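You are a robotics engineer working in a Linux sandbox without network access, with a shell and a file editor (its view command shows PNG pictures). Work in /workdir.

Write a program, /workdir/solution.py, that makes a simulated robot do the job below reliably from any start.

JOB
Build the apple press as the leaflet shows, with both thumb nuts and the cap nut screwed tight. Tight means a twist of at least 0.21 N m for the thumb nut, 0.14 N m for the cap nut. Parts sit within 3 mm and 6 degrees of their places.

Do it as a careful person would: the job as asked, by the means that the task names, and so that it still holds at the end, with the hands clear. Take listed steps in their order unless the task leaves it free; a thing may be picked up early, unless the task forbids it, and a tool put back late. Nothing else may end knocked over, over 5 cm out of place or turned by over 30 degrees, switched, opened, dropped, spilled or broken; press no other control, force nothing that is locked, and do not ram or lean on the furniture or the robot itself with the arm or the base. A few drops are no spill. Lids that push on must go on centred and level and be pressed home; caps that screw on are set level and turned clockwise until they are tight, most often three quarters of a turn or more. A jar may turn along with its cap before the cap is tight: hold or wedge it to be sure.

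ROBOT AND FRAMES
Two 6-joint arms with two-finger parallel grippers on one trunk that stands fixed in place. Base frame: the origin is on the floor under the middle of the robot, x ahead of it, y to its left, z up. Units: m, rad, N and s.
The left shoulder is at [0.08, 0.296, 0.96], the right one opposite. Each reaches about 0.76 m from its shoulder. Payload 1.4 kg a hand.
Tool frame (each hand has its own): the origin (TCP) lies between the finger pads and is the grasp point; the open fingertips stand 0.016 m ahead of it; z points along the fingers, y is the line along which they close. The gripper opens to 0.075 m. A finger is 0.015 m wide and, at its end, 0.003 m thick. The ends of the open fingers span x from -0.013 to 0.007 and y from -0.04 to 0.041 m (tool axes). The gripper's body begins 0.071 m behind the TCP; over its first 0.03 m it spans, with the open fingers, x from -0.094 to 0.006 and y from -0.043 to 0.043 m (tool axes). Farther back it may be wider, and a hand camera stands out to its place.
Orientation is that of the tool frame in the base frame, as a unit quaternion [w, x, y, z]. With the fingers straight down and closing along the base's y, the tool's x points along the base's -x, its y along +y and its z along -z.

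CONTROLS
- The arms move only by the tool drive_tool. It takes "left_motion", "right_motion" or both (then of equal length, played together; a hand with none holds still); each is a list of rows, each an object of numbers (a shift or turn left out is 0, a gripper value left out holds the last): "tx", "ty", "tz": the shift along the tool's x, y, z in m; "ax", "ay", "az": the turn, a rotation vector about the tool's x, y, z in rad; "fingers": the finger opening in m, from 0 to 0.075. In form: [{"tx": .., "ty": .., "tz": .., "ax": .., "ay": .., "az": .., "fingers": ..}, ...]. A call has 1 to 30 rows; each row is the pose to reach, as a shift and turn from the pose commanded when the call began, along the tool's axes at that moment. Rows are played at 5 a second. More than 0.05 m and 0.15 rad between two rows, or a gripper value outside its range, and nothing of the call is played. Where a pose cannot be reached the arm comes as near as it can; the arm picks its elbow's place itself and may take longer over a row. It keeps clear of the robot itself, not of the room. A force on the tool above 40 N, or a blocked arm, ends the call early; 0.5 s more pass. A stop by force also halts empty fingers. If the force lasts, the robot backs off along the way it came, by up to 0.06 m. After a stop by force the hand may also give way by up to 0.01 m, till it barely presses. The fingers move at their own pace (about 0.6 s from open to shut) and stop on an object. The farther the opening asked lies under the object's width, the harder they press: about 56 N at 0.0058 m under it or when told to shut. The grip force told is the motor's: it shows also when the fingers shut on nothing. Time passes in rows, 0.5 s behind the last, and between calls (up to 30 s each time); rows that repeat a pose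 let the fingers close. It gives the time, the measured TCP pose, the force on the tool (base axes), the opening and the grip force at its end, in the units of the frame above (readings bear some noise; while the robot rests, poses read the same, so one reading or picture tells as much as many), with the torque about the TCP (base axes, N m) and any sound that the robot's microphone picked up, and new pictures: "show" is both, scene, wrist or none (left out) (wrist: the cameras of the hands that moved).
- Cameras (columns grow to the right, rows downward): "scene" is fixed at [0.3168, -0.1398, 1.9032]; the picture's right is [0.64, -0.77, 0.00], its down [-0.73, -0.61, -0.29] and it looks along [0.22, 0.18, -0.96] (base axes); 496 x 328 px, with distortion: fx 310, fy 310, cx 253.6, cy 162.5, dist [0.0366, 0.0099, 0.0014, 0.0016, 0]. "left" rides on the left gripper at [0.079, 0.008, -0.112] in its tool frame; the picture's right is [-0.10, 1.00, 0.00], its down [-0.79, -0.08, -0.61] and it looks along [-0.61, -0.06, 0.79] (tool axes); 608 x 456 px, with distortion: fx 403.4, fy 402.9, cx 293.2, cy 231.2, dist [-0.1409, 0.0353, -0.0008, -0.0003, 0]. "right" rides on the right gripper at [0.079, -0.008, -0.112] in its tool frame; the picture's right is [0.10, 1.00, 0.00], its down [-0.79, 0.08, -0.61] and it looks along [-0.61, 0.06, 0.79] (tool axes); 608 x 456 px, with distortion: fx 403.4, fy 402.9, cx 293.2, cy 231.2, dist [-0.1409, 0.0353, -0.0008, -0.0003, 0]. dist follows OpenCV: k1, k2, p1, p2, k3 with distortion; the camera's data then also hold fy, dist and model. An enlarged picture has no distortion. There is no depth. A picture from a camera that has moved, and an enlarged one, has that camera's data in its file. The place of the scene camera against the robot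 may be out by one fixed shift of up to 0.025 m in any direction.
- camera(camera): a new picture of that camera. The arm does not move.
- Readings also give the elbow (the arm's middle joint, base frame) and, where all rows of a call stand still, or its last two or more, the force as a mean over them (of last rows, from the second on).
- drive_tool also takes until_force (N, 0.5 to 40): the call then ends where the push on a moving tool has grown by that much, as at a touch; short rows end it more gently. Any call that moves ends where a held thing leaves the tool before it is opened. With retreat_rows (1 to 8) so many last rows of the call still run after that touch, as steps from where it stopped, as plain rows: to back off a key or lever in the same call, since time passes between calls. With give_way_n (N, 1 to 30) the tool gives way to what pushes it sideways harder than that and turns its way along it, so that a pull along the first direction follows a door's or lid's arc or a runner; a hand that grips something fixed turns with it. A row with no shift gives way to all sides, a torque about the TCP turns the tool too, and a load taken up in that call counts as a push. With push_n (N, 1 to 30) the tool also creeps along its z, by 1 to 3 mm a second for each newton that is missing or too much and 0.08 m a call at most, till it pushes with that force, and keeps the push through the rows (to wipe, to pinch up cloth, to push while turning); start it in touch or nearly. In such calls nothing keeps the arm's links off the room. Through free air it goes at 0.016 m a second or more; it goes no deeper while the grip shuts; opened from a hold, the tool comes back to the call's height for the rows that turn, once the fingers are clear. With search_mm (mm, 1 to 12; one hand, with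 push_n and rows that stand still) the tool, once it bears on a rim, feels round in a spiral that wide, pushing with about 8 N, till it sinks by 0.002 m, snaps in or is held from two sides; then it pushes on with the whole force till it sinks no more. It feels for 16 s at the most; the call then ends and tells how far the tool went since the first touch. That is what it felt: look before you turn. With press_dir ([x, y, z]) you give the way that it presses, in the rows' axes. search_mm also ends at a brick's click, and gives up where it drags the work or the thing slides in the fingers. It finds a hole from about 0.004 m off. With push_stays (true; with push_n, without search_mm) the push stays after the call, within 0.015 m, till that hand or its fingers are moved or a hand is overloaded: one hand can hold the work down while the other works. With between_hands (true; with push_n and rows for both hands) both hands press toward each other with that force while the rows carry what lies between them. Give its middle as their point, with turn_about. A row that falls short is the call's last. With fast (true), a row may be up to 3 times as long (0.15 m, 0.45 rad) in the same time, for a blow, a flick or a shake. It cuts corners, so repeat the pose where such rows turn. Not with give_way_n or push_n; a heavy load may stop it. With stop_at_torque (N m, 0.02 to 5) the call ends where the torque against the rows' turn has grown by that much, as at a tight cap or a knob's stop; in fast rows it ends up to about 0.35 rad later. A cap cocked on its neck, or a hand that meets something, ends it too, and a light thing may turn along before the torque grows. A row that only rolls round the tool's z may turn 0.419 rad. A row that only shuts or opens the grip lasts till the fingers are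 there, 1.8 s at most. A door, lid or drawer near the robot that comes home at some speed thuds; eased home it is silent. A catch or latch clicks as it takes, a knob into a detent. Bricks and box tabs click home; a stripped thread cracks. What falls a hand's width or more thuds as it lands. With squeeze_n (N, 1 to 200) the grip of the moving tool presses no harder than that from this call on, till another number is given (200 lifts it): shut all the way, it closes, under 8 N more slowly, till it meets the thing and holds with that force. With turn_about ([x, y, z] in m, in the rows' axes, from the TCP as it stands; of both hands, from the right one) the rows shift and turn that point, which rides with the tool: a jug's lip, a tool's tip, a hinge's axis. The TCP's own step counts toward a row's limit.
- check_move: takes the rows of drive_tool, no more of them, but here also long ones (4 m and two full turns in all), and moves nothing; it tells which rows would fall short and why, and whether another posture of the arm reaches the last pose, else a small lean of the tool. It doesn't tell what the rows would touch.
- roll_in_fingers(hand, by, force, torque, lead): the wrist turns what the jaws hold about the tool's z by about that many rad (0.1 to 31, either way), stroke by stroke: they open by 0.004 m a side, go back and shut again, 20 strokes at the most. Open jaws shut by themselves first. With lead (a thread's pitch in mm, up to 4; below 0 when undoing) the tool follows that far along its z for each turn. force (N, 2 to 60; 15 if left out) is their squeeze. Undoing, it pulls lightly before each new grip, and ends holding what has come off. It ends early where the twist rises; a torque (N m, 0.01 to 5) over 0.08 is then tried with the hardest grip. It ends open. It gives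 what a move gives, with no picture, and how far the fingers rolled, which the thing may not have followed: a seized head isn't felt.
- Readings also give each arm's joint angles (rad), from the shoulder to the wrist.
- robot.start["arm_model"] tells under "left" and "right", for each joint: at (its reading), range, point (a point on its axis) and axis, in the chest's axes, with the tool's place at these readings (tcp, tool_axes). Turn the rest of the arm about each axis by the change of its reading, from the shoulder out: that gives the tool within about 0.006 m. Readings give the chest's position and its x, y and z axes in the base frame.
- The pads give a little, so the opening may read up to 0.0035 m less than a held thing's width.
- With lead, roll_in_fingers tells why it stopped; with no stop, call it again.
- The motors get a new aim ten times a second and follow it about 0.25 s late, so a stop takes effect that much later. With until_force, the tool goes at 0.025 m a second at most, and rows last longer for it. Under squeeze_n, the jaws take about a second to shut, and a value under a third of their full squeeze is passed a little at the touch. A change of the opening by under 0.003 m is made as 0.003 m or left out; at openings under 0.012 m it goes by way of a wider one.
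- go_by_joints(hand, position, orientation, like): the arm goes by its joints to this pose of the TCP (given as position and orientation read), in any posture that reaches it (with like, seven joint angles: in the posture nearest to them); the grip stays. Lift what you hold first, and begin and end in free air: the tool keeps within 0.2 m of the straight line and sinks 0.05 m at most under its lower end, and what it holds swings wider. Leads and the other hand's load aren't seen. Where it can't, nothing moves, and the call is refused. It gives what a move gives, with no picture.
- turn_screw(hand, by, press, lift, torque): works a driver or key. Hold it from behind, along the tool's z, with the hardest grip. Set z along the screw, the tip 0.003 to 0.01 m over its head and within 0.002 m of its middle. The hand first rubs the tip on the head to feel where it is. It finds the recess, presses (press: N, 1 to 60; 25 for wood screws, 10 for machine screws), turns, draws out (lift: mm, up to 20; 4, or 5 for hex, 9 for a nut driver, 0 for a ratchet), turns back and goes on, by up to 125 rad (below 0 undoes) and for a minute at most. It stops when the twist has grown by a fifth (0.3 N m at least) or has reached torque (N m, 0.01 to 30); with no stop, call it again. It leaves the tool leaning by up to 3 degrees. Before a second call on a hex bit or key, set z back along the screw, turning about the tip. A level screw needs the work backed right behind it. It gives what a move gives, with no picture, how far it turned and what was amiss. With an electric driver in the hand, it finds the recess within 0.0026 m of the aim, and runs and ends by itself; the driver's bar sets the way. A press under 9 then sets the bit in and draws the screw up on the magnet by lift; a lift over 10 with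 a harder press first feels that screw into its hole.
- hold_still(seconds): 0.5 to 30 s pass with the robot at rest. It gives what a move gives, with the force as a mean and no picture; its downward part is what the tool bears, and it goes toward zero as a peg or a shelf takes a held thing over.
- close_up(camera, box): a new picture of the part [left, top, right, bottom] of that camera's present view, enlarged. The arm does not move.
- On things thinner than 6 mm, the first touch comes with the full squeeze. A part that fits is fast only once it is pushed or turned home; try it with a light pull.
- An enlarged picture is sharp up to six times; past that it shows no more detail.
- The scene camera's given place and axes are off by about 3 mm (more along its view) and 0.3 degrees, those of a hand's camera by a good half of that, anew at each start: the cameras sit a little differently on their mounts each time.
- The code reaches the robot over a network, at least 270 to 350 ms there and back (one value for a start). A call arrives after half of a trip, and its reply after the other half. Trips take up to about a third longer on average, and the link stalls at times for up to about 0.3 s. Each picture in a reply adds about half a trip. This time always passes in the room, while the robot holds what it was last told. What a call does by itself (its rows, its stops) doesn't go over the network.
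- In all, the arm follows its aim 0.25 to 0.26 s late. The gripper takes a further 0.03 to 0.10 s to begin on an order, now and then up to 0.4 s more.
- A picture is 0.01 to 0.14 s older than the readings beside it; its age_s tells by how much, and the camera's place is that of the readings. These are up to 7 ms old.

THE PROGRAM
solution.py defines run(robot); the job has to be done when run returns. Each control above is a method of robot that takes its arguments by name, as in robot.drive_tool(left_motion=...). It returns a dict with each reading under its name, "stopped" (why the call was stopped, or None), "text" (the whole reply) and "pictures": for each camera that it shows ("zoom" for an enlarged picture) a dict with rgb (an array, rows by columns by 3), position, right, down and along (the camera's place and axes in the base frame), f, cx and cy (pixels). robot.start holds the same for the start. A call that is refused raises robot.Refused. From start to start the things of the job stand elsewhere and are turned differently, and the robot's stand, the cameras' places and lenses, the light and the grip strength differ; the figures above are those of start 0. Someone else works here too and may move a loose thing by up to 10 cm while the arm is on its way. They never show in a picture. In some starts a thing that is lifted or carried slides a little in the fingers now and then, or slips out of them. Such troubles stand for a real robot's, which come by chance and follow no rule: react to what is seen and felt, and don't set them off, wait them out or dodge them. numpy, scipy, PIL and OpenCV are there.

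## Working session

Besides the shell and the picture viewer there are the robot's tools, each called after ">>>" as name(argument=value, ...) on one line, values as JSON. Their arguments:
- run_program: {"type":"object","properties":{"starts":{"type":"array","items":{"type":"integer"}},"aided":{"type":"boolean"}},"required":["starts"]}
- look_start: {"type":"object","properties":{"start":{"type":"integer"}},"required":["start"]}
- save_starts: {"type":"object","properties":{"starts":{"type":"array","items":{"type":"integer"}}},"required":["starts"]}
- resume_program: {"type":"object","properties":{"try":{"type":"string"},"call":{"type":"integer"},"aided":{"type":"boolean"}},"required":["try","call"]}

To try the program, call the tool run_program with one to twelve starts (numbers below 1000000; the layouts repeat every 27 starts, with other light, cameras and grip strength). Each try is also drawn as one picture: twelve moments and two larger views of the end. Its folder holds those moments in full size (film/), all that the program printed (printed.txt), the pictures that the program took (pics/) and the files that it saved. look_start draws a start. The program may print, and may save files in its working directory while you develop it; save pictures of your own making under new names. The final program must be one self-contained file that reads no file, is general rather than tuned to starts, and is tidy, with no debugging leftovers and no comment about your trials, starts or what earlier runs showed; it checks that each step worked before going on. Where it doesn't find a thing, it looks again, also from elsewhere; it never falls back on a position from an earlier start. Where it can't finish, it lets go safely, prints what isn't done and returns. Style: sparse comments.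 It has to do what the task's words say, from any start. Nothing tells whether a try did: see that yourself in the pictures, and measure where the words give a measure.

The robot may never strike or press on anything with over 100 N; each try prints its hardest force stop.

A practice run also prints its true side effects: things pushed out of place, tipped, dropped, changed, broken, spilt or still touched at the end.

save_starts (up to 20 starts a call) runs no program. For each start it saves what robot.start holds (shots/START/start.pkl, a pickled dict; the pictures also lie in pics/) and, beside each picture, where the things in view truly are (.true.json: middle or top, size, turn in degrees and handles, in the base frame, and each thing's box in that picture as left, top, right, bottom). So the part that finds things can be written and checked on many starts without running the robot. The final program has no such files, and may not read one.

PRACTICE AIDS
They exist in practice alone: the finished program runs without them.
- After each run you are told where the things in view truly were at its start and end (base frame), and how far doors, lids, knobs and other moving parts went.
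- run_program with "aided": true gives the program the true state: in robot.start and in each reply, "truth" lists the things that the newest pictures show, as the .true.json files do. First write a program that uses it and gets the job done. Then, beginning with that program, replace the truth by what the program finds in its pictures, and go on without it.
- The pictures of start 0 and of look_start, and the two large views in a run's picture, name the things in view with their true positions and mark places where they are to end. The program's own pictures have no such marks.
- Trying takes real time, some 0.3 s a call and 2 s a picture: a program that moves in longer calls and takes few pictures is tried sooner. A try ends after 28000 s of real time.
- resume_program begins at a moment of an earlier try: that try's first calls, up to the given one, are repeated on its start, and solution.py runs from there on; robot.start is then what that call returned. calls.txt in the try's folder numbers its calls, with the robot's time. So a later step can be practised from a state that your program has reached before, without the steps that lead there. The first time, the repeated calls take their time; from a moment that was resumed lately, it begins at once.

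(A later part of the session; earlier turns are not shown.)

```bash
cd /workdir; cat src/d_vision.py src/e_world.py src/g_see.py
```

```text
# ---------------------------------------------------------------- pictures

def camera_pose(picture):
    u, _, v = np.linalg.svd(np.c_[picture['right'], picture['down'], picture['along']])
    return pose(u @ v, picture['position'])


def edge_maps(image):
    """Edge strength for each of eight directions, less the clutter around it."""
    gx, gy = cv2.Sobel(image, -1, 1, 0, scale=1 / 8), cv2.Sobel(image, -1, 0, 1, scale=1 / 8)
    add = np.ones((1, 3), np.float32)
    xx, xy, yy = (cv2.transform(g, add) for g in (gx * gx, gx * gy, gy * gy))
    total = xx + yy + 1e-6
    strength, c2, s2 = total / (total + 25), (xx - yy) / total, 2 * xy / total
    maps = []
    for a in np.arange(8) * np.pi / 4:
        share = (1 + float(np.cos(a)) * c2 + float(np.sin(a)) * s2) / 2
        share *= share
        e = cv2.GaussianBlur(strength * share * share, (0, 0), 0.8)
        maps.append(e - 0.7 * cv2.blur(e, (11, 11)))
    return np.array(maps)


def direction_bins(normals):
    return np.round(np.arctan2(normals[:, 1], normals[:, 0]) / (np.pi / 8)).astype(int) % 8


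def thinned(density):
    return np.diff(np.floor(np.cumsum(density)), prepend=0) > 0


class Lens:
    def __init__(self, picture):
        self.size = np.array(picture['rgb'].shape[1::-1])
        self.f = np.array([picture['f'], picture.get('fy', picture['f'])])
        self.c = np.array([picture['cx'], picture['cy']]) - 0.5
        self.dist = np.array(picture.get('dist', np.zeros(5)), float)

    def pixels(self, C):
        z = np.maximum(C[..., 2], 1e-3)
        x, y = C[..., 0] / z, C[..., 1] / z
        k1, k2, p1, p2, k3 = self.dist
        r2 = np.minimum(x * x + y * y, 1.5)
        g = 1 + r2 * (k1 + r2 * (k2 + r2 * k3))
        return np.stack([x * g + 2 * p1 * x * y + p2 * (r2 + 2 * x * x),
                         y * g + p1 * (r2 + 2 * y * y) + 2 * p2 * x * y], -1) * self.f + self.c

    def inside(self, uv, border=3):
        return ((uv > border) & (uv < self.size - 1 - border)).all(-1)


class View(Lens):
    """A picture, and what stood between its camera and the work when it was taken."""

    def __init__(self, picture, camera):
        super().__init__(picture)
        self.camera, self.rgb = camera, picture['rgb']
        self.image = cv2.GaussianBlur(np.sqrt(self.rgb.astype(np.float32) + 4) * 16, (0, 0), 0.7)
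        self._maps = {}

    def maps(self, shrink):
        if shrink not in self._maps:
            image = self.image
            if shrink > 1:
                image = cv2.resize(cv2.GaussianBlur(image, (0, 0), 0.4 * shrink), None, fx=1 / shrink, fy=1 / shrink)
            self._maps[shrink] = edge_maps(image)
        return self._maps[shrink]

    def from_above(self, x, y, z, mask):
        """Edge maps of a level grid of points, where the mask allows."""
        C = apply(inv(self.camera.T), np.dstack([x, y, np.full_like(x, z)]))
        u, v = self.pixels(C).astype(np.float32).transpose(2, 0, 1)
        maps = edge_maps(cv2.remap(self.image, u, v, cv2.INTER_LINEAR, borderMode=cv2.BORDER_REPLICATE))
        return maps * cv2.remap(mask, u, v, cv2.INTER_NEAREST)

    def peaks(self, uv, normals, reach):
        """Places and strengths of the edges that cross each normal."""
        steps = np.arange(-reach - 2, reach + 3)
        profile = 0
        for side in (-1.5, 0, 1.5):
            at = (uv + side * normals[:, ::-1] * [-1, 1])[:, None] + normals[:, None] * steps[:, None]
            at = at.astype(np.float32)
            profile += cv2.remap(self.image, at[..., 0], at[..., 1], cv2.INTER_LINEAR,
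                                 borderMode=cv2.BORDER_REPLICATE) / 3
        slope = norm(profile[:, 2:] - profile[:, :-2]) / 2
        a, b, c = slope[:, :-2], slope[:, 1:-1], slope[:, 2:]
        top = (b > a) & (b >= c) & (b > 1.2)
        place = steps[2:-2] + np.where(top, 0.5 * (a - c) / np.minimum(a - 2 * b + c, -1e-6), 0)
        return place, np.where(top, b * b / (b * b + 16), 0)


class Match:
    """Fits a shape to a view, from a pose T in the camera's frame with covariance S."""

    def __init__(self, view, shape, T, S, screens):
        self.view, self.shape, self.screens = view, shape, screens
        self.prior, self.T, self.S = T, T, S
        A = adjoint(pose(p=shape.centre))
        self.loose = 1.5 * S + A @ spread(0.6, 0.6, 0.3, 0.3) @ A.T
        self.quality, self.count, self.share, self.surprise = 0.0, 0, 0.0, 0.0
        self.information = self.pull = None

    def sample(self, spacing):
        eye = inv(self.T)[:3, 3]
        self.scale = self.view.f[0] / norm(eye - self.shape.centre)
        P, D, E = self.shape.outline(eye, spacing / self.scale)
        even = thinned(norm(np.cross(D, eye - P)) / norm(eye - P))
        P, D, E = P[even], D[even], E[even]
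        C = apply(self.T, P)
        inside = self.view.inside(self.view.pixels(C)) & (C[:, 2] > 0.02)
        keep = np.flatnonzero(inside)[::inside.sum() // 900 + 1]
        facing = keep[~self.shape.hides(P[keep], eye)]
        keep = facing[~self.screens(C[facing])]
        self.P, self.D, self.count = P[keep], D[keep], len(keep)
        self.edges = E[keep, None] == np.unique(E[keep])
        self.share = inside.mean() * len(keep) / max(len(facing), 1)
        return self.count >= 12

    def linearise(self):
        """Pixels, their normals, and how the pixels move with the pose."""
        C, R = apply(self.T, self.P), self.T[:3, :3]
        uv = self.view.pixels(C)
        G = np.stack([self.view.pixels(C + 1e-5 * axis) - uv for axis in R.T], -1) / 1e-5
        along = np.einsum('nuc,nc->nu', G, self.D)
        normals = along[:, ::-1] * [1, -1] / (norm(along)[:, None] + 1e-9)
        return uv, normals, np.concatenate([G, np.cross(self.P[:, None], G)], -1)

    def search(self):
        """Beam search through the likely poses, from coarse edge maps to fine ones."""
        rng = np.random.default_rng(0)
        root = np.linalg.cholesky(self.loose)
        J = self.linearise()[2].reshape(-1, 6) @ root
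        _, blur, axes = np.linalg.svd(J / np.sqrt(self.count), full_matrices=False)
        if blur[0] < 1.5:
            return True
        root = root @ axes.T
        shrink = int(2 ** np.clip(np.floor(np.log2(blur[0] / 3)), 0, 3))
        beam = best = np.zeros(6)
        width = np.full(6, 1.4)
        for shrink in [s for s in (8, 4, 2, 1) for _ in range(2) if s <= shrink]:
            pick = slice(None, None, self.count // 200 + 1)
            uv, normals, J = (a[pick] for a in self.linearise())
            beam = np.atleast_2d(beam)
            trials = beam[np.arange(2500) % len(beam)] + width * (blur > 0.4) * rng.standard_normal((2500, 6))
            trials[:len(beam)] = beam
            maps = self.view.maps(shrink)
            shifts = ((trials - best) @ root.T).astype(np.float32)
            x, y = (np.clip((uv[:, k] + 0.5 + shifts @ J[:, k].T.astype(np.float32)) / shrink, 0,
                            maps.shape[2 - k] - 1).astype(int) for k in (0, 1))
            score = maps[direction_bins(normals), y, x].mean(1) - 0.002 * (trials ** 2).sum(1)
            beam = trials[np.argsort(-score)[:25]]
            best, width = beam[0], np.minimum(0.9 * shrink / np.maximum(blur, 1e-6), 0.7)
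            self.T = self.prior @ exp(root @ best)
        return self.sample(5)

    def run(self):
        if not self.sample(5) or not self.search():
            return self
        # Three more unknowns take up how much the thing is wider, deeper or taller than its model.
        priors = block_diag(np.linalg.inv(self.loose), np.eye(3) / (0.2 * MM) ** 2)
        for width in (2.0, 1.4, 1.0, 0.8):
            uv, normals, J = self.linearise()
            J = np.einsum('nu,nuc->nc', normals, J)
            J = np.c_[J, J[:, :3] * np.tanh((self.P - self.shape.centre) / (3 * MM))]
            place, strength = self.view.peaks(uv, normals, int(3 * width + 1))
            strength *= self.view.inside(uv)[:, None]
            noise = (0.3 ** 2 + (0.12 * MM * self.scale) ** 2) * max(self.count / 25, 1)
            offset, step = np.r_[log(inv(self.prior) @ self.T), 0, 0, 0], np.zeros(9)
            for _ in range(6):
                w = strength * np.exp(-0.5 * ((place - (J @ step)[:, None]) / width) ** 2)
                total = w.sum(1)
                target, weight = (w * place).sum(1) / (total + 1e-9), total / (total + 0.15)
                W = J.T * weight / noise
                step = np.linalg.solve(W @ J + priors, W @ target - priors @ offset)
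            self.T = self.T @ exp(step[:6])
        self.quality = weight.mean()
        self.weigh(np.c_[J[:, :6], target - J[:, :6] @ step[:6], J[:, 6:], self.edges], weight / noise)
        return self

    def weigh(self, A, weight):
        """What the fit tells of the pose, given that sizes and whole edges may be a little off."""
        H = (A.T * weight) @ A
        slack = np.r_[[0.2 * MM] * 3, np.full(len(H) - 10, 0.2 * MM * self.scale)]
        H = H[:7, :7] - H[:7, 7:] @ np.linalg.solve(H[7:, 7:] + np.diag(slack ** -2), H[7:, :7])
        self.information, self.pull = H[:6, :6], H[:6, 6]
        offset = log(inv(self.prior) @ self.T)
        tug = self.tug(offset, self.S)
        rest = self.S @ tug - offset
        self.surprise = np.sqrt(tug @ self.S @ tug + rest @ self.information @ rest + 1e-9)

    def tug(self, offset, S):
        return np.linalg.solve(np.eye(6) + self.information @ S, self.information @ offset + self.pull)

    @property
    def good(self):
        return self.quality > (0.55 if self.surprise < 6 else 0.64) + 4 / max(self.count, 1)


# ---------------------------------------------------------------- the estimate

class Frame:
    """A pose on its parent (or in the room) whose error is part of the filter."""

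    def __init__(self, world, parent, T, S):
        self.world, self.parent, self.rel, self.nominal = world, parent, T, T
        self.states = world.add(self, S)

    @property
    def T(self):
        return self.parent.T @ self.rel if self.parent else self.rel

    def jacobian(self):
        J = np.zeros((6, len(self.world.P)))
        if self.parent:
            J = adjoint(inv(self.rel)) @ self.parent.jacobian()
        J[:, self.states] += np.eye(6)
        return J

    def correct(self, dx):
        self.rel = self.rel @ exp(dx)

    def loosen(self, S):
        self.world.P[self.states, self.states] += S

    def put(self, parent, T, S):
        """Forgets the pose and starts from a new one."""
        self.parent, self.rel, self.nominal = parent, T, T
        self.world.P[self.states] = self.world.P[:, self.states] = 0
        self.loosen(S)

    def attach(self, parent):
        """Keeps the pose, but from now on rides on another parent."""
        rel = inv(parent.T) @ self.T if parent else self.T
        J, P = self.jacobian(), self.world.P
        if parent:
            J -= adjoint(inv(rel)) @ parent.jacobian()
        P[self.states] = J @ P
        P[:, self.states] = P @ J.T
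        self.parent, self.rel = parent, rel

    def relative(self, base):
        """The pose in another frame, and its Jacobian."""
        T = inv(base.T) @ self.T
        return T, self.jacobian() - adjoint(inv(T)) @ base.jacobian()


class Body(Frame):
    def __init__(self, world, name, shape, parent, T, S):
        super().__init__(world, parent, T, S)
        self.name, self.shape = name, shape
        self.seat, self.haunts, self.tried, self.upset = None, [], [], False


class World:
    def __init__(self):
        self.P, self.frames = np.zeros((0, 0)), []
        self.bodies, self.arms = [], []

    def add(self, frame, S):
        n = len(self.P)
        self.P = np.pad(self.P, (0, len(S)))
        self.P[n:, n:] = S
        self.frames.append(frame)
        return slice(n, len(self.P))

    def correct(self, dx):
        for frame in self.frames:
            frame.correct(dx[frame.states])

    def take_readings(self, reply):
        for arm in self.arms:
            arm.take_readings(reply)

    def screens(self, camera, body, at=None):
        """A test for points, in the camera's frame, that something other than the body hides."""
        eye = inv(camera.T if at is None else at)
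        hands = [arm.hand for arm in self.arms if at is None or arm.camera is not camera]
        solids = [(b.shape, inv(eye @ b.T)) for b in self.bodies + hands if b is not body]
        balls = [arm.balls() for arm in self.arms if arm.camera is not camera]
        centres, radii = apply(eye, np.vstack([b[0] for b in balls])), np.concatenate([b[1] for b in balls])

        def blocked(C, centres, radii):
            t = np.clip(C @ centres.T / (C * C).sum(1)[:, None], 0, 1)
            return norm(t[..., None] * C[:, None] - centres) < radii

        def test(C):
            hidden = blocked(C, centres, radii).any(1)
            for shape, T in solids:
                near = blocked(C, apply(inv(T), shape.centre)[None], shape.radius)[:, 0]
                i = np.flatnonzero(near & ~hidden)
                if len(i):
                    hidden[i] = shape.hides(apply(T, C[i]), T[:3, 3], 0.2 * MM)
            return hidden
        return test

    def match(self, view, body):
        T, A = body.relative(view.camera)
        return Match(view, body.shape, T, A @ self.P @ A.T, self.screens(view.camera, body)).run()

    def accept(self, match, body):
        """Iterated Kalman update with the pose that the match has found."""
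        camera, dx = match.view.camera, np.zeros(len(self.P))
        for _ in range(3 if norm(log(inv(match.prior) @ match.T)[3:]) > 0.5 * DEG else 1):
            T, A = body.relative(camera)
            PA = self.P @ A.T
            new = PA @ match.tug(log(inv(T) @ match.T) + A @ dx, A @ PA)
            self.correct(new - dx)
            dx = new
        self.P -= PA @ np.linalg.solve(np.eye(6) + match.information @ A @ PA, match.information) @ PA.T
        self.P = (self.P + self.P.T) / 2

    def observe(self, view, body):
        match = self.match(view, body)
        if match.good:
            if match.surprise > 4.5:
                body.loosen(spread(0.5, 0.3, 0.4, 0.5) if body.parent else spread(0.3, 0.02, 0.01, 0.1))
            self.accept(match, body)
        return match


# ---------------------------------------------------------------- looking

class Eyes:
    """Takes pictures and folds what they show into the estimate."""

    def __init__(self, world, robot):
        self.world, self.robot = world, robot
        picture = robot.start['pictures']['scene']
        self.scene = Frame(world, None, camera_pose(picture), spread(13, 13, 0.35, 0.35))
        self.scene.name, self.scene.lens = 'scene', Lens(picture)

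    def shoot(self, camera, points=None, border=15):
        """A picture, enlarged as far as the points still fit in."""
        lens, picture = camera.lens, None
        if points is not None:
            uv = np.clip(lens.pixels(apply(inv(camera.T), np.array(points))), 0, lens.size)
            share = np.clip(((np.ptp(uv, axis=0) + 2 * border) / lens.size).max(), 0.22, 1)
            if share < 0.85:
                size = share * lens.size
                corner = np.clip((uv.min(0) + uv.max(0) - size) / 2, 1, lens.size - size - 1)
                box = [int(round(c)) for c in np.r_[corner, corner + size]]
                picture = self.robot.close_up(camera=camera.name, box=box)['pictures']['zoom']
        picture = picture or self.robot.camera(camera=camera.name)['pictures'][camera.name]
        if camera.parent:
            camera.parent.forget(0.02)
        return View(picture, camera)

    def register(self, view, marks):
        """Matches the things that should be in place, and again with more doubt if they are not."""
        matches = [self.world.observe(view, mark) for mark in marks]
        if sum(match.count * (1 if match.good else -1) for match in matches) < -60:
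            view.camera.parent.forget(0.9)
            marks[0].loosen(spread(3, 0.1, 0.05, 1.5))
            matches = [self.world.observe(view, mark) for mark in marks]
        return matches

    def look(self, camera, bodies, points=None, border=15):
        view = self.shoot(camera, points, border)
        return [self.world.observe(view, body) for body in bodies]


def viewpoint(arm, target, distance, heading, steep, roll=0.0):
    """The tool pose from which the camera has the target in front of the fingers."""
    sight = leaning((0, 0, 0), heading, steep)[:3, 2]
    T = pose(turn(roll * sight)) @ leaning((0, 0, 0), heading, steep - 25 * DEG)
    return moved(T, target - distance * sight - apply(T, arm.mount[:3, 3]))


def go_and_see(arm, target, distance, steep, swing=0.0, roll=0.0, fingers=None):
    """Moves the camera to the free viewpoint nearest to the one asked for (angles in degrees)."""
    ahead = arm.bearing(target)
    choices = sorted(product((0, 0.04, -0.03, 0.08, 0.13), (0, 7, -7, 15, -15, 25, -25, 35), (0, 15, -15, 30, -30)),
                     key=lambda c: (c[0] / 0.04) ** 2 + (c[1] / 10) ** 2 + (c[2] / 15) ** 2)
    tries = 0
    for far, lean, aside in choices:
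        q, room = arm.solve(viewpoint(arm, target, distance + far, ahead + (swing + aside) * DEG,
                                      (steep + lean) * DEG, roll * DEG))
        if room > 0.15 and tries < 5 and arm.clearance(q, fingers) > 0.02 and arm.apart(q, fingers) > ELBOW_ROOM:
            path, tries = arm.route(q, max(fingers or 0, arm.width)), tries + 1
            if path is not None:
                return arm.follow(path, fingers)
    raise Setback('no free viewpoint')


def stand_by(arm, points, theirs, elsewhere=False):
    """Takes the idle arm to where its camera sees most of the points, across the other camera's view."""
    target, camera = points.mean(0), arm.camera
    ahead, other = arm.bearing(target), np.arctan2(*(target - arm.other.camera.T[:3, 3])[1::-1])

    def worth(q):
        if min(arm.apart(q, None, their) for their in [None] + theirs) < ELBOW_ROOM + 0.01:
            return -np.inf
        T = arm.place(q) @ camera.rel
        stale = elsewhere and norm((T - camera.T)[:3, 3]) < 0.1
        C, sight = apply(inv(T), points), target - T[:3, 3]
        seen = camera.lens.inside(camera.lens.pixels(C), 40) & ~arm.world.screens(camera, None, T)(C)
        seen &= ~arm.hand.shape.hides(apply(camera.rel, C), camera.rel[:3, 3], 8 * MM)
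        across = abs(np.sin(np.arctan2(sight[1], sight[0]) - other)) * norm(sight[:2]) / norm(sight)
        return seen.mean() * (1.5 + across) - 1.2 * norm(sight) - stale

    choices = [arm.solve(viewpoint(arm, target, distance, ahead + swing * DEG, steep * DEG))
               for distance, steep, swing in product((0.33, 0.42, 0.52), (35, 48, 60, 70), range(-60, 61, 20))]
    choices = sorted(((worth(q), q) for q, room in choices if room > 0.15), key=lambda choice: -choice[0])
    present = worth(arm.angles)
    note('  stand by', round(present, 2), [round(c[0], 2) for c in choices[:4]])  # dev
    for value, q in choices[:12]:
        if value <= present + 0.2:
            break
        path = arm.route(q) if arm.clearance(q) > 0.02 else None
        if path is not None:
            arm.follow(path)
            break


def corners(body):
    return apply(body.T, body.shape.corners)
```

```bash
cd /workdir; cat src/f_arm.py
```

```text
# ---------------------------------------------------------------- the arms

JOINTS = [0, 1, 3, 4, 5, 6]
STIFFNESS = np.array([80, 80, 80, 10, 10, 10.0])
FRICTION = np.array([5.5, 5, 7, 7, 9.5, 10]) * 1e-3
BACKLASH = np.array([3.8, 1.4, 0.4, 0.3, 1.2, 1.2]) * 1e-3
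WANDER = np.array([2.4, 1.6, 2.0, 2.0, 1.6, 1.6]) * 1e-3
SPRING = np.array([0, 0.5, 3.5, 2.5, 0.5, 0.5]) * 1e-3
SCATTER = np.array([3, 6, 5, 4.5, 2.5, 2.5]) * 1e-3
SHOULDER = np.eye(6)[1]
PITCHING = np.array([0, 1, 1, 1, 0, 0])
STRAIGHT_ELBOW = 0.24
ELBOW_ROOM = 0.095
PARKS = [(0.27, 0.36, 1.0), (0.22, 0.46, 1.03)]
OPEN = 75 * MM
SHORT = 'fell short'
HANDS = {}


def hand(opening):
    key = int(round(opening / MM))
    if key not in HANDS:
        HANDS[key] = hand_shape(key)
    return HANDS[key]


class Linkage:
    """Closed-form kinematics; links in the arm's plane are complex numbers."""

    def __init__(self, model, chest):
        q, self.range = np.array(model['at'])[JOINTS], np.array(model['range'])[JOINTS]
        if model['axis'][0][2] > 0:
            mirror, zero = np.array([-1, 1, 1, 1, -1, -1]), np.array([0, 0, 0, 0, np.pi, 0])
            q, self.range = zero + mirror * q, np.sort(zero + mirror * self.range.T, 0).T
        self.range[2, 0] = STRAIGHT_ELBOW + 0.2
        points = np.array(model['point'])[JOINTS] + chest
        self.foot, plane = points[0], turn([0, 0, -q[0]])
        points, axis = (points - self.foot) @ plane, np.array(model['axis'])[JOINTS[4]] @ plane
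        points[4] += axis * ((points[5] - points[4]) @ axis)
        c = points[:, 0] + 1j * points[:, 2]
        self.shoulder, self.links = c[1], np.diff(c[1:5]) * np.exp(1j * np.cumsum(q[1:4]))
        self.start = pose(np.array(model['tool_axes']).T, np.array(model['tcp']) + chest)
        self.tool = (self.start[:3, 3] - self.foot - plane @ (points[4] * [1, 0, 1])) @ self.start[:3, :3]

    def forward(self, q):
        """The tool's pose from the foot, and each joint's point and axis."""
        plane, pitch = turn([0, 0, -q[0]]), np.cumsum(q[1:4])
        c = np.cumsum(np.r_[0, self.shoulder, self.links * np.exp(-1j * pitch), 0])
        points = np.c_[c.real, np.zeros(6), c.imag] @ plane.T
        R = plane @ turn([0, pitch[2] - np.pi, 0]) @ turn([q[4] - np.pi / 2, 0, 0])
        axes = np.array([-UP, plane[:, 1], plane[:, 1], plane[:, 1], R[:, 0], R[:, 2]])
        R = R @ turn([0, 0, q[5]]) @ DOWN
        return pose(R, points[5] + R @ self.tool), points, axes

    def inverse(self, T):
        """Joint angles for a pose from the foot, and by how far it is out of reach."""
        wrist = T[:3, 3] - T[:3, :3] @ self.tool
        heading = np.arctan2(wrist[1], wrist[0])
        M = turn([0, 0, -heading]) @ T[:3, :3] @ DOWN
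        pitch = np.pi + np.arctan2(M[0, 2], M[2, 2])
        upper, fore, neck = self.links
        span = np.hypot(wrist[0], wrist[1]) + 1j * wrist[2] - neck * np.exp(-1j * pitch) - self.shoulder
        bend = np.arccos(np.clip((abs(span) ** 2 - abs(upper) ** 2 - abs(fore) ** 2) / (2 * abs(upper * fore)), -1, 1))
        elbow = bend + np.angle(fore / upper)
        shoulder = np.angle((upper + fore * np.exp(-1j * elbow)) / span)
        q = [-heading, shoulder, elbow, pitch - shoulder - elbow, np.arccos(np.clip(M[1, 2], -1, 1)),
             np.arctan2(M[1, 0], M[1, 1])]
        return np.array(q), max(abs(span) - abs(upper) - abs(fore), 0)


class Arm(Frame):
    """An arm's calibration, and moves that allow for its friction, play and softness."""

    def __init__(self, world, robot, side):
        start = robot.start
        self.world, self.robot, self.side, self.parent = world, robot, side, None
        self.sign = 1 if side == 'left' else -1
        self.linkage = Linkage(start['arm_model'][side], np.array(start['chest position']))
        self.offsets, self.wander = np.zeros(6), np.zeros(6)
        self.base, self.end = pose(p=self.linkage.foot), pose()
        sd = np.r_[[0.025, 0.035, 0.035, 0.045, 0.03, 0.03], WANDER, [4 * MM] * 3, [0.01] * 3, [3 * MM] * 3, [0.02] * 3]
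        self.states = world.add(self, np.diag(sd ** 2))
        picture = start['pictures'][side]
        self.mount = inv(self.linkage.start) @ camera_pose(picture)
        self.camera = Frame(world, self, self.mount, spread(1.7, 1.7, 0.25, 0.25))
        self.camera.name, self.camera.lens = side, Lens(picture)
        self.hand = Body(world, side + ' hand', hand(OPEN), self, pose(), np.zeros((6, 6)))
        self.q, self.play, self.drive = None, np.zeros(6), np.zeros(6)
        self.friction, self.bias, self.run = np.ones(6), np.array([0, -0.1, -0.05, 0, 0, 0]), np.zeros(6)
        self.doubt = np.tile(np.diag([0.2, 0.2]) ** 2, (6, 1, 1))
        self.extra = np.zeros((2, 6))
        self.held, self.adrift = None, False
        self.gripped = self.slide = self.origin = None
        self.take_readings(start)
        self.command = self.q.copy()
        world.arms.append(self)

    # -- where it is

    @property
    def angles(self):
        return self.q - BACKLASH * self.play

    @property
    def T(self):
        return self.place(self.angles)

    def place(self, q):
        return self.base @ self.linkage.forward(q + self.offsets + self.wander)[0] @ self.end

    def solve(self, T):
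        """Joint angles for a true pose, and how much room they leave to the limits."""
        q, short = self.linkage.inverse(inv(self.base) @ T @ inv(self.end))
        q = q - self.offsets - self.wander
        room = min((q - self.linkage.range[:, 0]).min(), (self.linkage.range[:, 1] - q).min())
        return q, min(room, -10 * short) if short else room

    def bearing(self, point):
        return np.arctan2(*(point - self.linkage.foot)[1::-1])

    def jacobian(self):
        T, points, axes = self.linkage.forward(self.angles + self.offsets + self.wander)
        T = T @ self.end
        joints = np.c_[np.cross(axes, T[:3, 3] - points) @ T[:3, :3], axes @ T[:3, :3]].T
        J = np.zeros((6, len(self.world.P)))
        J[:, self.states] = np.c_[joints, joints, adjoint(inv(T)), np.eye(6)]
        return J

    def correct(self, dx):
        self.offsets, self.wander = self.offsets + dx[:6], self.wander + dx[6:12]
        self.base, self.end = self.base @ exp(dx[12:18]), self.end @ exp(dx[18:])

    def forget(self, share):
        """Part of the small error that the calibration cannot explain is drawn anew."""
        i, keep, P = slice(self.states.start + 6, self.states.start + 12), np.sqrt(np.ones(6) - share), self.world.P
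        self.wander = self.wander * keep
        P[i] *= keep[:, None]
        P[:, i] *= keep
        P[i, i] += np.diag(share * WANDER ** 2)

    def balls(self, q=None):
        """Spheres that cover the arm behind the gripper's body."""
        T, points, _ = self.linkage.forward((self.angles if q is None else q) + self.offsets)
        wrist = apply(T @ self.end, np.array([[-44, 0, -100], [-44, 0, -135], [82, 0, -118], [50, 0, -112]]) * MM)
        links = np.vstack([np.linspace(points[k], points[k + 1], 5)[1:] for k in (1, 2)])
        centres = np.vstack([wrist, links, points[4], points[4] + 0.04 * (T[:3, :3] @ [-1, 0, 0])])
        return apply(self.base, centres), np.r_[32, 32, 18, 8, [42] * 8, 38, 34] * MM

    def take_readings(self, reply):
        T = pose(from_quaternion(reply[self.side + '_orientation']), reply[self.side + '_position'])
        q = self.linkage.inverse(moved(T, -self.linkage.foot))[0]
        if self.q is not None:
            self.play = np.clip(self.play + (q - self.q) / BACKLASH, -1, 1)
        self.q, self.width = q, reply[self.side + '_grip_width']
        self.hand.shape, self.shut = hand(self.width), reply[self.side + '_grasp_force'] > 5

    # -- moving

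    def give(self, q, force, point, torque=(0, 0, 0)):
        """How far the joints must be led for the hand to exert a force at a point of the tool."""
        T, points, axes = self.linkage.forward(q + self.offsets)
        return (np.cross(axes, apply(T, point) - points) @ force + axes @ np.array(torque, float)) / STIFFNESS

    def drag(self, q, load):
        """The lead that overcomes each joint's friction, which grows with its load."""
        T, points, axes = self.linkage.forward(q + self.offsets)
        centres = [(points[1] + points[2]) / 2, (points[2] + points[3]) / 2, points[4], apply(T, np.array([-0.03, 0, -0.08]))]
        masses = np.array([[1.4, 1, 0.8, 0.8]] * 2 + [[0, 1, 0.8, 0.8], [0, 0, 0.8, 0.8]] + [[0, 0, 0, 0.8]] * 2)
        weight = 9.81 * np.cross(axes, masses @ centres - masses.sum(1)[:, None] * points)[:, 2]
        return FRICTION + 0.145 * np.abs(weight / STIFFNESS + load)

    def load(self, q):
        """The lead that carries what the hand holds."""
        if not self.held:
            return np.zeros(6)
        return self.give(q, 9.81 * self.held.mass * UP, apply(self.held.rel, self.held.shape.centre))

    def commands(self, start, path, lead=None):
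        """What to ask of the joints so that they keep to a path; lead is added to press on something."""
        rows = []
        for k, (q, step) in enumerate(zip(path, np.diff([start] + list(path), axis=0))):
            self.drive = np.clip(self.drive + step / 0.0015, -1, 1)
            self.run = np.where(self.run * self.drive < 0, 0, self.run) + step
            load = self.load(q) + (0 if lead is None else lead[k])
            rows.append(q + load + BACKLASH * self.drive + self.drag(q, load) * (self.friction * self.drive + self.bias))
        return rows

    def follow(self, path, fingers=None, lead=None, hold=2, **options):
        steps, rows = np.diff([self.angles] + list(path), axis=0), self.commands(self.angles, path, lead)
        # A call that ends with the command far ahead of the hand is taken for a blocked one.
        slack, load = norm((self.place(rows[-1]) - self.place(path[-1]))[:3, 3]) > 0.065, self.load(path[-1])
        rest = path[-1] + load + self.drag(path[-1], load) * (self.bias + 0.5 * self.friction * PITCHING)
        reply = self.send(rows + rows[-1:] * hold + [rows[-1], rows[-1], rest] * int(slack), fingers, **options)
        if lead is None and not (reply['stopped'] or slack) and np.abs(path[-1] - self.angles).max() > 0.02:
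            reply = self.send(rows[-1:] * 2)
        if lead is None and reply['stopped'] == SHORT:
            self.command = self.q + load + self.drag(self.q, load) * (self.friction * self.drive + self.bias)
        elif lead is None and reply['stopped']:
            raise Setback(f'the {self.side} arm met something')
        travel, sure = np.abs(steps).sum(), (self.run * self.drive > 0.012) & (np.abs(self.drive) == 1)
        self.forget(np.r_[0.1 if travel < 0.2 and sure[0] else 0.6, [1 - np.exp(-travel / 0.5) * 0.95] * 5])
        self.extra *= np.exp(-travel)
        if lead is None and not self.adrift:
            self.play = np.where(sure, self.drive, self.play)
            miss = (path[-1] - self.angles) / self.drag(path[-1], load)
            self.learn(sure & (np.abs(steps.sum(0)) > 0.004), miss, travel)
        if slack:
            self.drive, self.run = np.zeros(6), np.zeros(6)
        return reply

    def nudge(self, step, lead=0.0):
        """Turns some joints a little; all end with their command in the middle of their friction."""
        way, goal, joints = np.sign(step), self.angles + step, np.arange(6)
        side, load = (way > 0).astype(int), self.load(goal)
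        drag = self.drag(goal, load + lead)
        rest = np.where(way == 0, self.q, goal + BACKLASH * way) + load + drag * self.bias
        rest = np.where((way == 0) & (self.drive == 0), self.command, rest)
        led = rest + lead + way * (drag * self.friction + SPRING + self.extra[side, joints])
        first = np.where(way == 0, rest, (self.command + led) / 2)
        reply = self.send([first] + [led] * 3 + [rest] if way.any() else [rest])
        self.drive, self.run = np.zeros(6), np.zeros(6)
        self.forget(np.r_[0.3 * abs(way[0]), [0.03] * 5])
        short = (goal - self.angles) * way
        if not np.any(lead):
            more = np.clip(0.35 * short, -0.005, 0.003) + 0.001 * (short > 0.7 * np.abs(step))
            self.extra[side, joints] = np.minimum(self.extra[side, joints] + more, 0.016)
        return reply

    def learn(self, sure, miss, travel):
        """Tracks each joint's friction and sag from how far it fell short."""
        for j in range(6):
            P, h = self.doubt[j], np.array([self.drive[j], 1.0])
            P += np.eye(2) * 0.015 ** 2 * (1 + 2 * travel)
            if sure[j] and abs(miss[j]) < 1.2:
                gain = P @ h / (h @ P @ h + 0.25 ** 2)
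                self.friction[j] += gain[0] * miss[j]
                self.bias[j] += gain[1] * miss[j]
                P -= np.outer(gain, h @ P)

    def send(self, commands, fingers=None, **options):
        rows, openings, (low, high) = [], [], self.linkage.range.T
        for q, opening in zip(commands, np.broadcast_to(fingers, len(commands))):
            last, q = rows[-1] if rows else self.command, np.clip(q, low - 0.02, high)
            step = log(inv(self.linkage.forward(last)[0]) @ self.linkage.forward(q)[0])
            n = int(max(norm(step[:3]) / 0.047, norm(step[3:]) / 0.14) / (3 if options.get('fast') else 1)) + 1
            rows += list(np.linspace(last, q, n + 1)[1:])
            openings += [{} if opening is None else {'fingers': float(opening)}] * n
        for i in range(0, len(rows), 30):
            origin = inv(self.linkage.forward(self.command)[0])
            motion = [dict(zip(('tx', 'ty', 'tz', 'ax', 'ay', 'az'), map(float, log(origin @ self.linkage.forward(q)[0]))),
                           **opening) for q, opening in zip(rows[i:i + 30], openings[i:])]
            reply = self.robot.drive_tool(**{self.side + '_motion': motion}, **options)
            self.command = rows[i:i + 30][-1]
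            self.heed(reply)
            if not reply['stopped'] and self.side + ' hand out of reach' in reply['text']:
                reply['stopped'], self.adrift = SHORT, True
            if reply['stopped']:
                break
        if self.held and reply['stopped']:
            self.world.take_readings(self.robot.hold_still(seconds=0.8))
        if self.held and self.width < self.gripped / 2:
            body, self.held = self.held, None
            body.attach(None)
            body.upset = True
            raise Lost(body)
        return reply

    def heed(self, reply):
        self.world.take_readings(reply)
        for arm in self.world.arms if reply['stopped'] else ():
            arm.command, arm.drive, arm.adrift = arm.q.copy(), np.zeros(6), True

    def anchor(self):
        """After a stop the commanded pose is known only roughly, so it is set anew."""
        if self.adrift:
            T = moved(self.linkage.forward(self.command)[0], self.linkage.foot)
            with suppress(self.robot.Refused):
                reply = self.robot.go_by_joints(hand=self.side, position=T[:3, 3].tolist(),
                                                orientation=to_quaternion(T[:3, :3]))
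                self.adrift = False
                self.heed(reply)

    def timed(self, waypoints, speed=1.0):
        """Rows along the waypoints, with rounded corners and a soft start and stop."""
        def cost(Q):
            T = [self.linkage.forward(q)[0] for q in Q]
            steps = np.array([log(inv(A) @ B) for A, B in zip(T, T[1:])])
            return np.max([norm(steps[:, :3]) / 0.04, norm(steps[:, 3:]) / 0.12,
                           np.abs(np.diff(Q, axis=0)).max(1) / 0.15], 0) + 1e-6

        def resample(Q, at):
            along = np.r_[0, np.cumsum(cost(Q))]
            return np.array([np.interp(at(along[-1]), along, column) for column in Q.T]).T

        def profile(length):
            n = int(np.ceil(min(length / speed + 2.5, np.sqrt(10 * length / speed) + 9 * (length > 2.5 * speed))))
            k = np.arange(n) + 0.5
            v = np.minimum(np.minimum(k, n - k) / 2.5, 1)
            return length * np.cumsum(v) / v.sum()

        Q = resample(np.array(waypoints), lambda length: np.linspace(0, length, int(2 * length) + 6))
        for _ in range(3):
            Q[1:-1] = (Q[:-2] + 2 * Q[1:-1] + Q[2:]) / 4
        return resample(Q, profile)

    def line(self, goal, speed=0.4):
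        n = int(norm(goal[:3, 3] - self.T[:3, 3]) / 0.01) + 2
        solved = [self.solve(between(self.T, goal, t)) for t in np.linspace(0, 1, n)]
        if min(room for _, room in solved[1:]) < -0.02:
            raise Setback('out of reach')
        return self.timed([q for q, _ in solved], speed)

    def glide(self, goal, speed=0.4, **options):
        return self.follow(self.line(goal, speed), **options)

    def rise(self, height, speed=0.4):
        """Goes straight up, as far as the reach allows."""
        self.anchor()
        while height > 0.005 and self.solve(moved(self.T, height * UP))[1] < -0.01:
            height -= 0.005
        return self.glide(moved(self.T, height * UP), speed)

    def steer(self, goal):
        """A short move of the tool to a point, for which the two hand joints rest."""
        swing = self.bearing(goal) - self.bearing(self.T[:3, 3])
        q, room = self.solve(pose(turn(swing * UP) @ self.T[:3, :3], goal))
        if room < -0.02:
            raise Setback('out of reach')
        step = (q - self.angles) * [1, 1, 1, 1, 0, 0]
        if step[0] * self.drive[0] < 0 and abs(step[0]) < 0.0012:
            step[0] = 0
        self.drive[4:] = 0
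        shares = np.linspace(0, 1, int(norm(goal - self.T[:3, 3]) / 0.004) + 3)[1:]
        return self.follow(self.angles + np.outer(shares, step))

    def push(self, path, forces, point, **options):
        return self.follow(path, lead=self.leads(path, forces, point), **options)

    def leads(self, path, forces, point):
        return [self.give(q, force, point) for q, force in zip(path, np.broadcast_to(forces, (len(path), 3)))]

    def relax(self):
        self.drive = np.ones(6)
        return self.nudge(np.zeros(6))

    def grip(self, opening):
        return self.send([self.command], opening)

    # -- keeping clear

    def cover(self, q, opening, held, step):
        """Points and spheres that stand for the arm and what it holds."""
        T, shape = self.place(q), self.hand.shape if opening is None else hand(opening)
        centres, radii = self.balls(q)
        P = [apply(T, shape.skin(step))]
        if held is None and self.held:
            held = self.held.shape, self.held.rel
        if held:
            P.append(apply(T @ held[1], held[0].skin(9 * MM)))
        P = np.vstack(P)
        return np.vstack([P, centres]), np.r_[np.zeros(len(P)), radii]

    def clearance(self, q, opening=None, ignore=(), cap=0.03, held=None):
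        """The least gap to the table and to the things on it."""
        P, sizes = self.cover(q, opening, held, (7 if cap > 0.01 else 4) * MM)
        gap = min(cap, (P[:, 2] - sizes).min() - self.world.floor)
        low, high = (P - sizes[:, None]).min(0), (P + sizes[:, None]).max(0)
        for body in self.world.bodies:
            if body is not self.held and body not in ignore:
                B = body.T
                middle = apply(B, body.shape.centre)
                if norm(np.clip(middle, low, high) - middle) < body.shape.radius + cap:
                    near = norm(P - middle) < body.shape.radius + cap + sizes
                    gap = min(gap, body.shape.distance(apply(inv(B), P[near]), sizes[near], cap))
        return gap

    def apart(self, q, opening=None, theirs=None):
        """The least gap to the other arm."""
        A, a = self.cover(q, opening, None, 0.02)
        B, b = self.other.cover(self.other.angles if theirs is None else theirs, None, None, 0.02)
        return (cdist(A, B) - a[:, None] - b).min()

    @property
    def other(self):
        return self.world.arms[self.world.arms[0] is self]

    def raised(self, q, height, back=0.0):
        """The same hand higher up, drawn in as far as the reach demands."""
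        T = self.place(q)
        inward = (self.linkage.foot - T[:3, 3]) * [1, 1, 0]
        back = np.clip(norm((apply(T, self.mount[:3, 3]) - self.linkage.foot)[:2]) - 0.13, 0, back)
        for pull in back + np.arange(0, 0.2, 0.02):
            new, room = self.solve(moved(T, height * UP + pull * inward / norm(inward)))
            if room > 0.02:
                return new
        return q - [0, 2 * height, 0, 0, 0, 0]

    def route(self, goal, opening=None, margin=0.018, detours=0):
        self.anchor()
        start = self.angles
        ends = [(self.place(q), max(self.clearance(q, opening), -0.004) - 0.003) for q in (start, goal)]
        z, chance = np.array([T[2, 3] for T, _ in ends]), np.random.default_rng(0)
        shy = min([ELBOW_ROOM] + [self.apart(q, opening) - 0.005 for q in (start, goal)[:1 + bool(detours)]])

        def free(path):
            Q = np.vstack([start, path])
            Q = np.vstack([Q[1:-1], (Q[1:] + Q[:-1]) / 2])
            for q in chance.permutation(Q):
                p = self.place(q)[:3, 3]
                need = min([margin] + [gap + 0.12 * max(norm(p - T[:3, 3]) - 0.03, 0) for T, gap in ends])
                if self.clearance(q, opening, cap=margin + MM) < need or self.apart(q, opening) < shy:
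                    return False
            return True

        plans = [[start, goal]]
        for back in (0, 0.06, 0.14):
            for extra in (0, 0.03, 0.06, 0.1, 0.15, 0.2):
                heights = z.max() + extra - z
                plans.append([start, self.raised(start, heights[0], back), self.raised(goal, heights[1], back), goal])
                if back:
                    plans.append([start, self.raised(start, heights[0])] + plans[-1][1:3]
                                 + [self.raised(goal, heights[1]), goal])
        for _ in range(detours):
            shares, moves = np.r_[0, np.sort(chance.random(2)), 1], 0.2 * chance.random((4, 2)) ** [[2], [1], [1], [2]]
            plans.append([start, *(self.raised(start + t * (goal - start), *move) for t, move in zip(shares, moves)), goal])
        plans.sort(key=lambda plan: np.abs(np.diff(plan, axis=0)).max(1).sum())
        for plan in plans:
            path = self.timed(plan)
            if free(path):
                return path
        return None

    def travel(self, goal, fingers=None, alone=False):
        (q, room), opening = self.solve(goal), max(fingers or 0, self.width)
        if room < 0:
            raise Setback('out of reach')
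        path = self.route(q, opening)
        for place in () if alone or self.other.shut else PARKS:
            if path is None:
                with suppress(Setback):
                    self.other.park(place, alone=True)
                path = self.route(q, opening)
        for margin, detours in ((0.014, 50), (0.006, 150)):
            path = self.route(q, opening, margin, detours) if path is None else path
        if path is None:
            raise Setback('no free way')
        self.follow(path, fingers)
        if norm((self.T - goal)[:3, 3]) > 0.025:
            raise Setback(f'the {self.side} arm fell short')

    def park(self, place=PARKS[0], alone=False):
        goal = leaning(np.array(place) * [1, self.sign, 1], self.sign * 15 * DEG, 10 * DEG)
        if np.abs(self.solve(goal)[0] - self.angles).max() > 0.1:
            self.travel(goal, alone=alone)

    def make_room(self, poses):
        if min(self.apart(self.solve(T)[0]) for T in poses) < ELBOW_ROOM:
            self.other.park()
```

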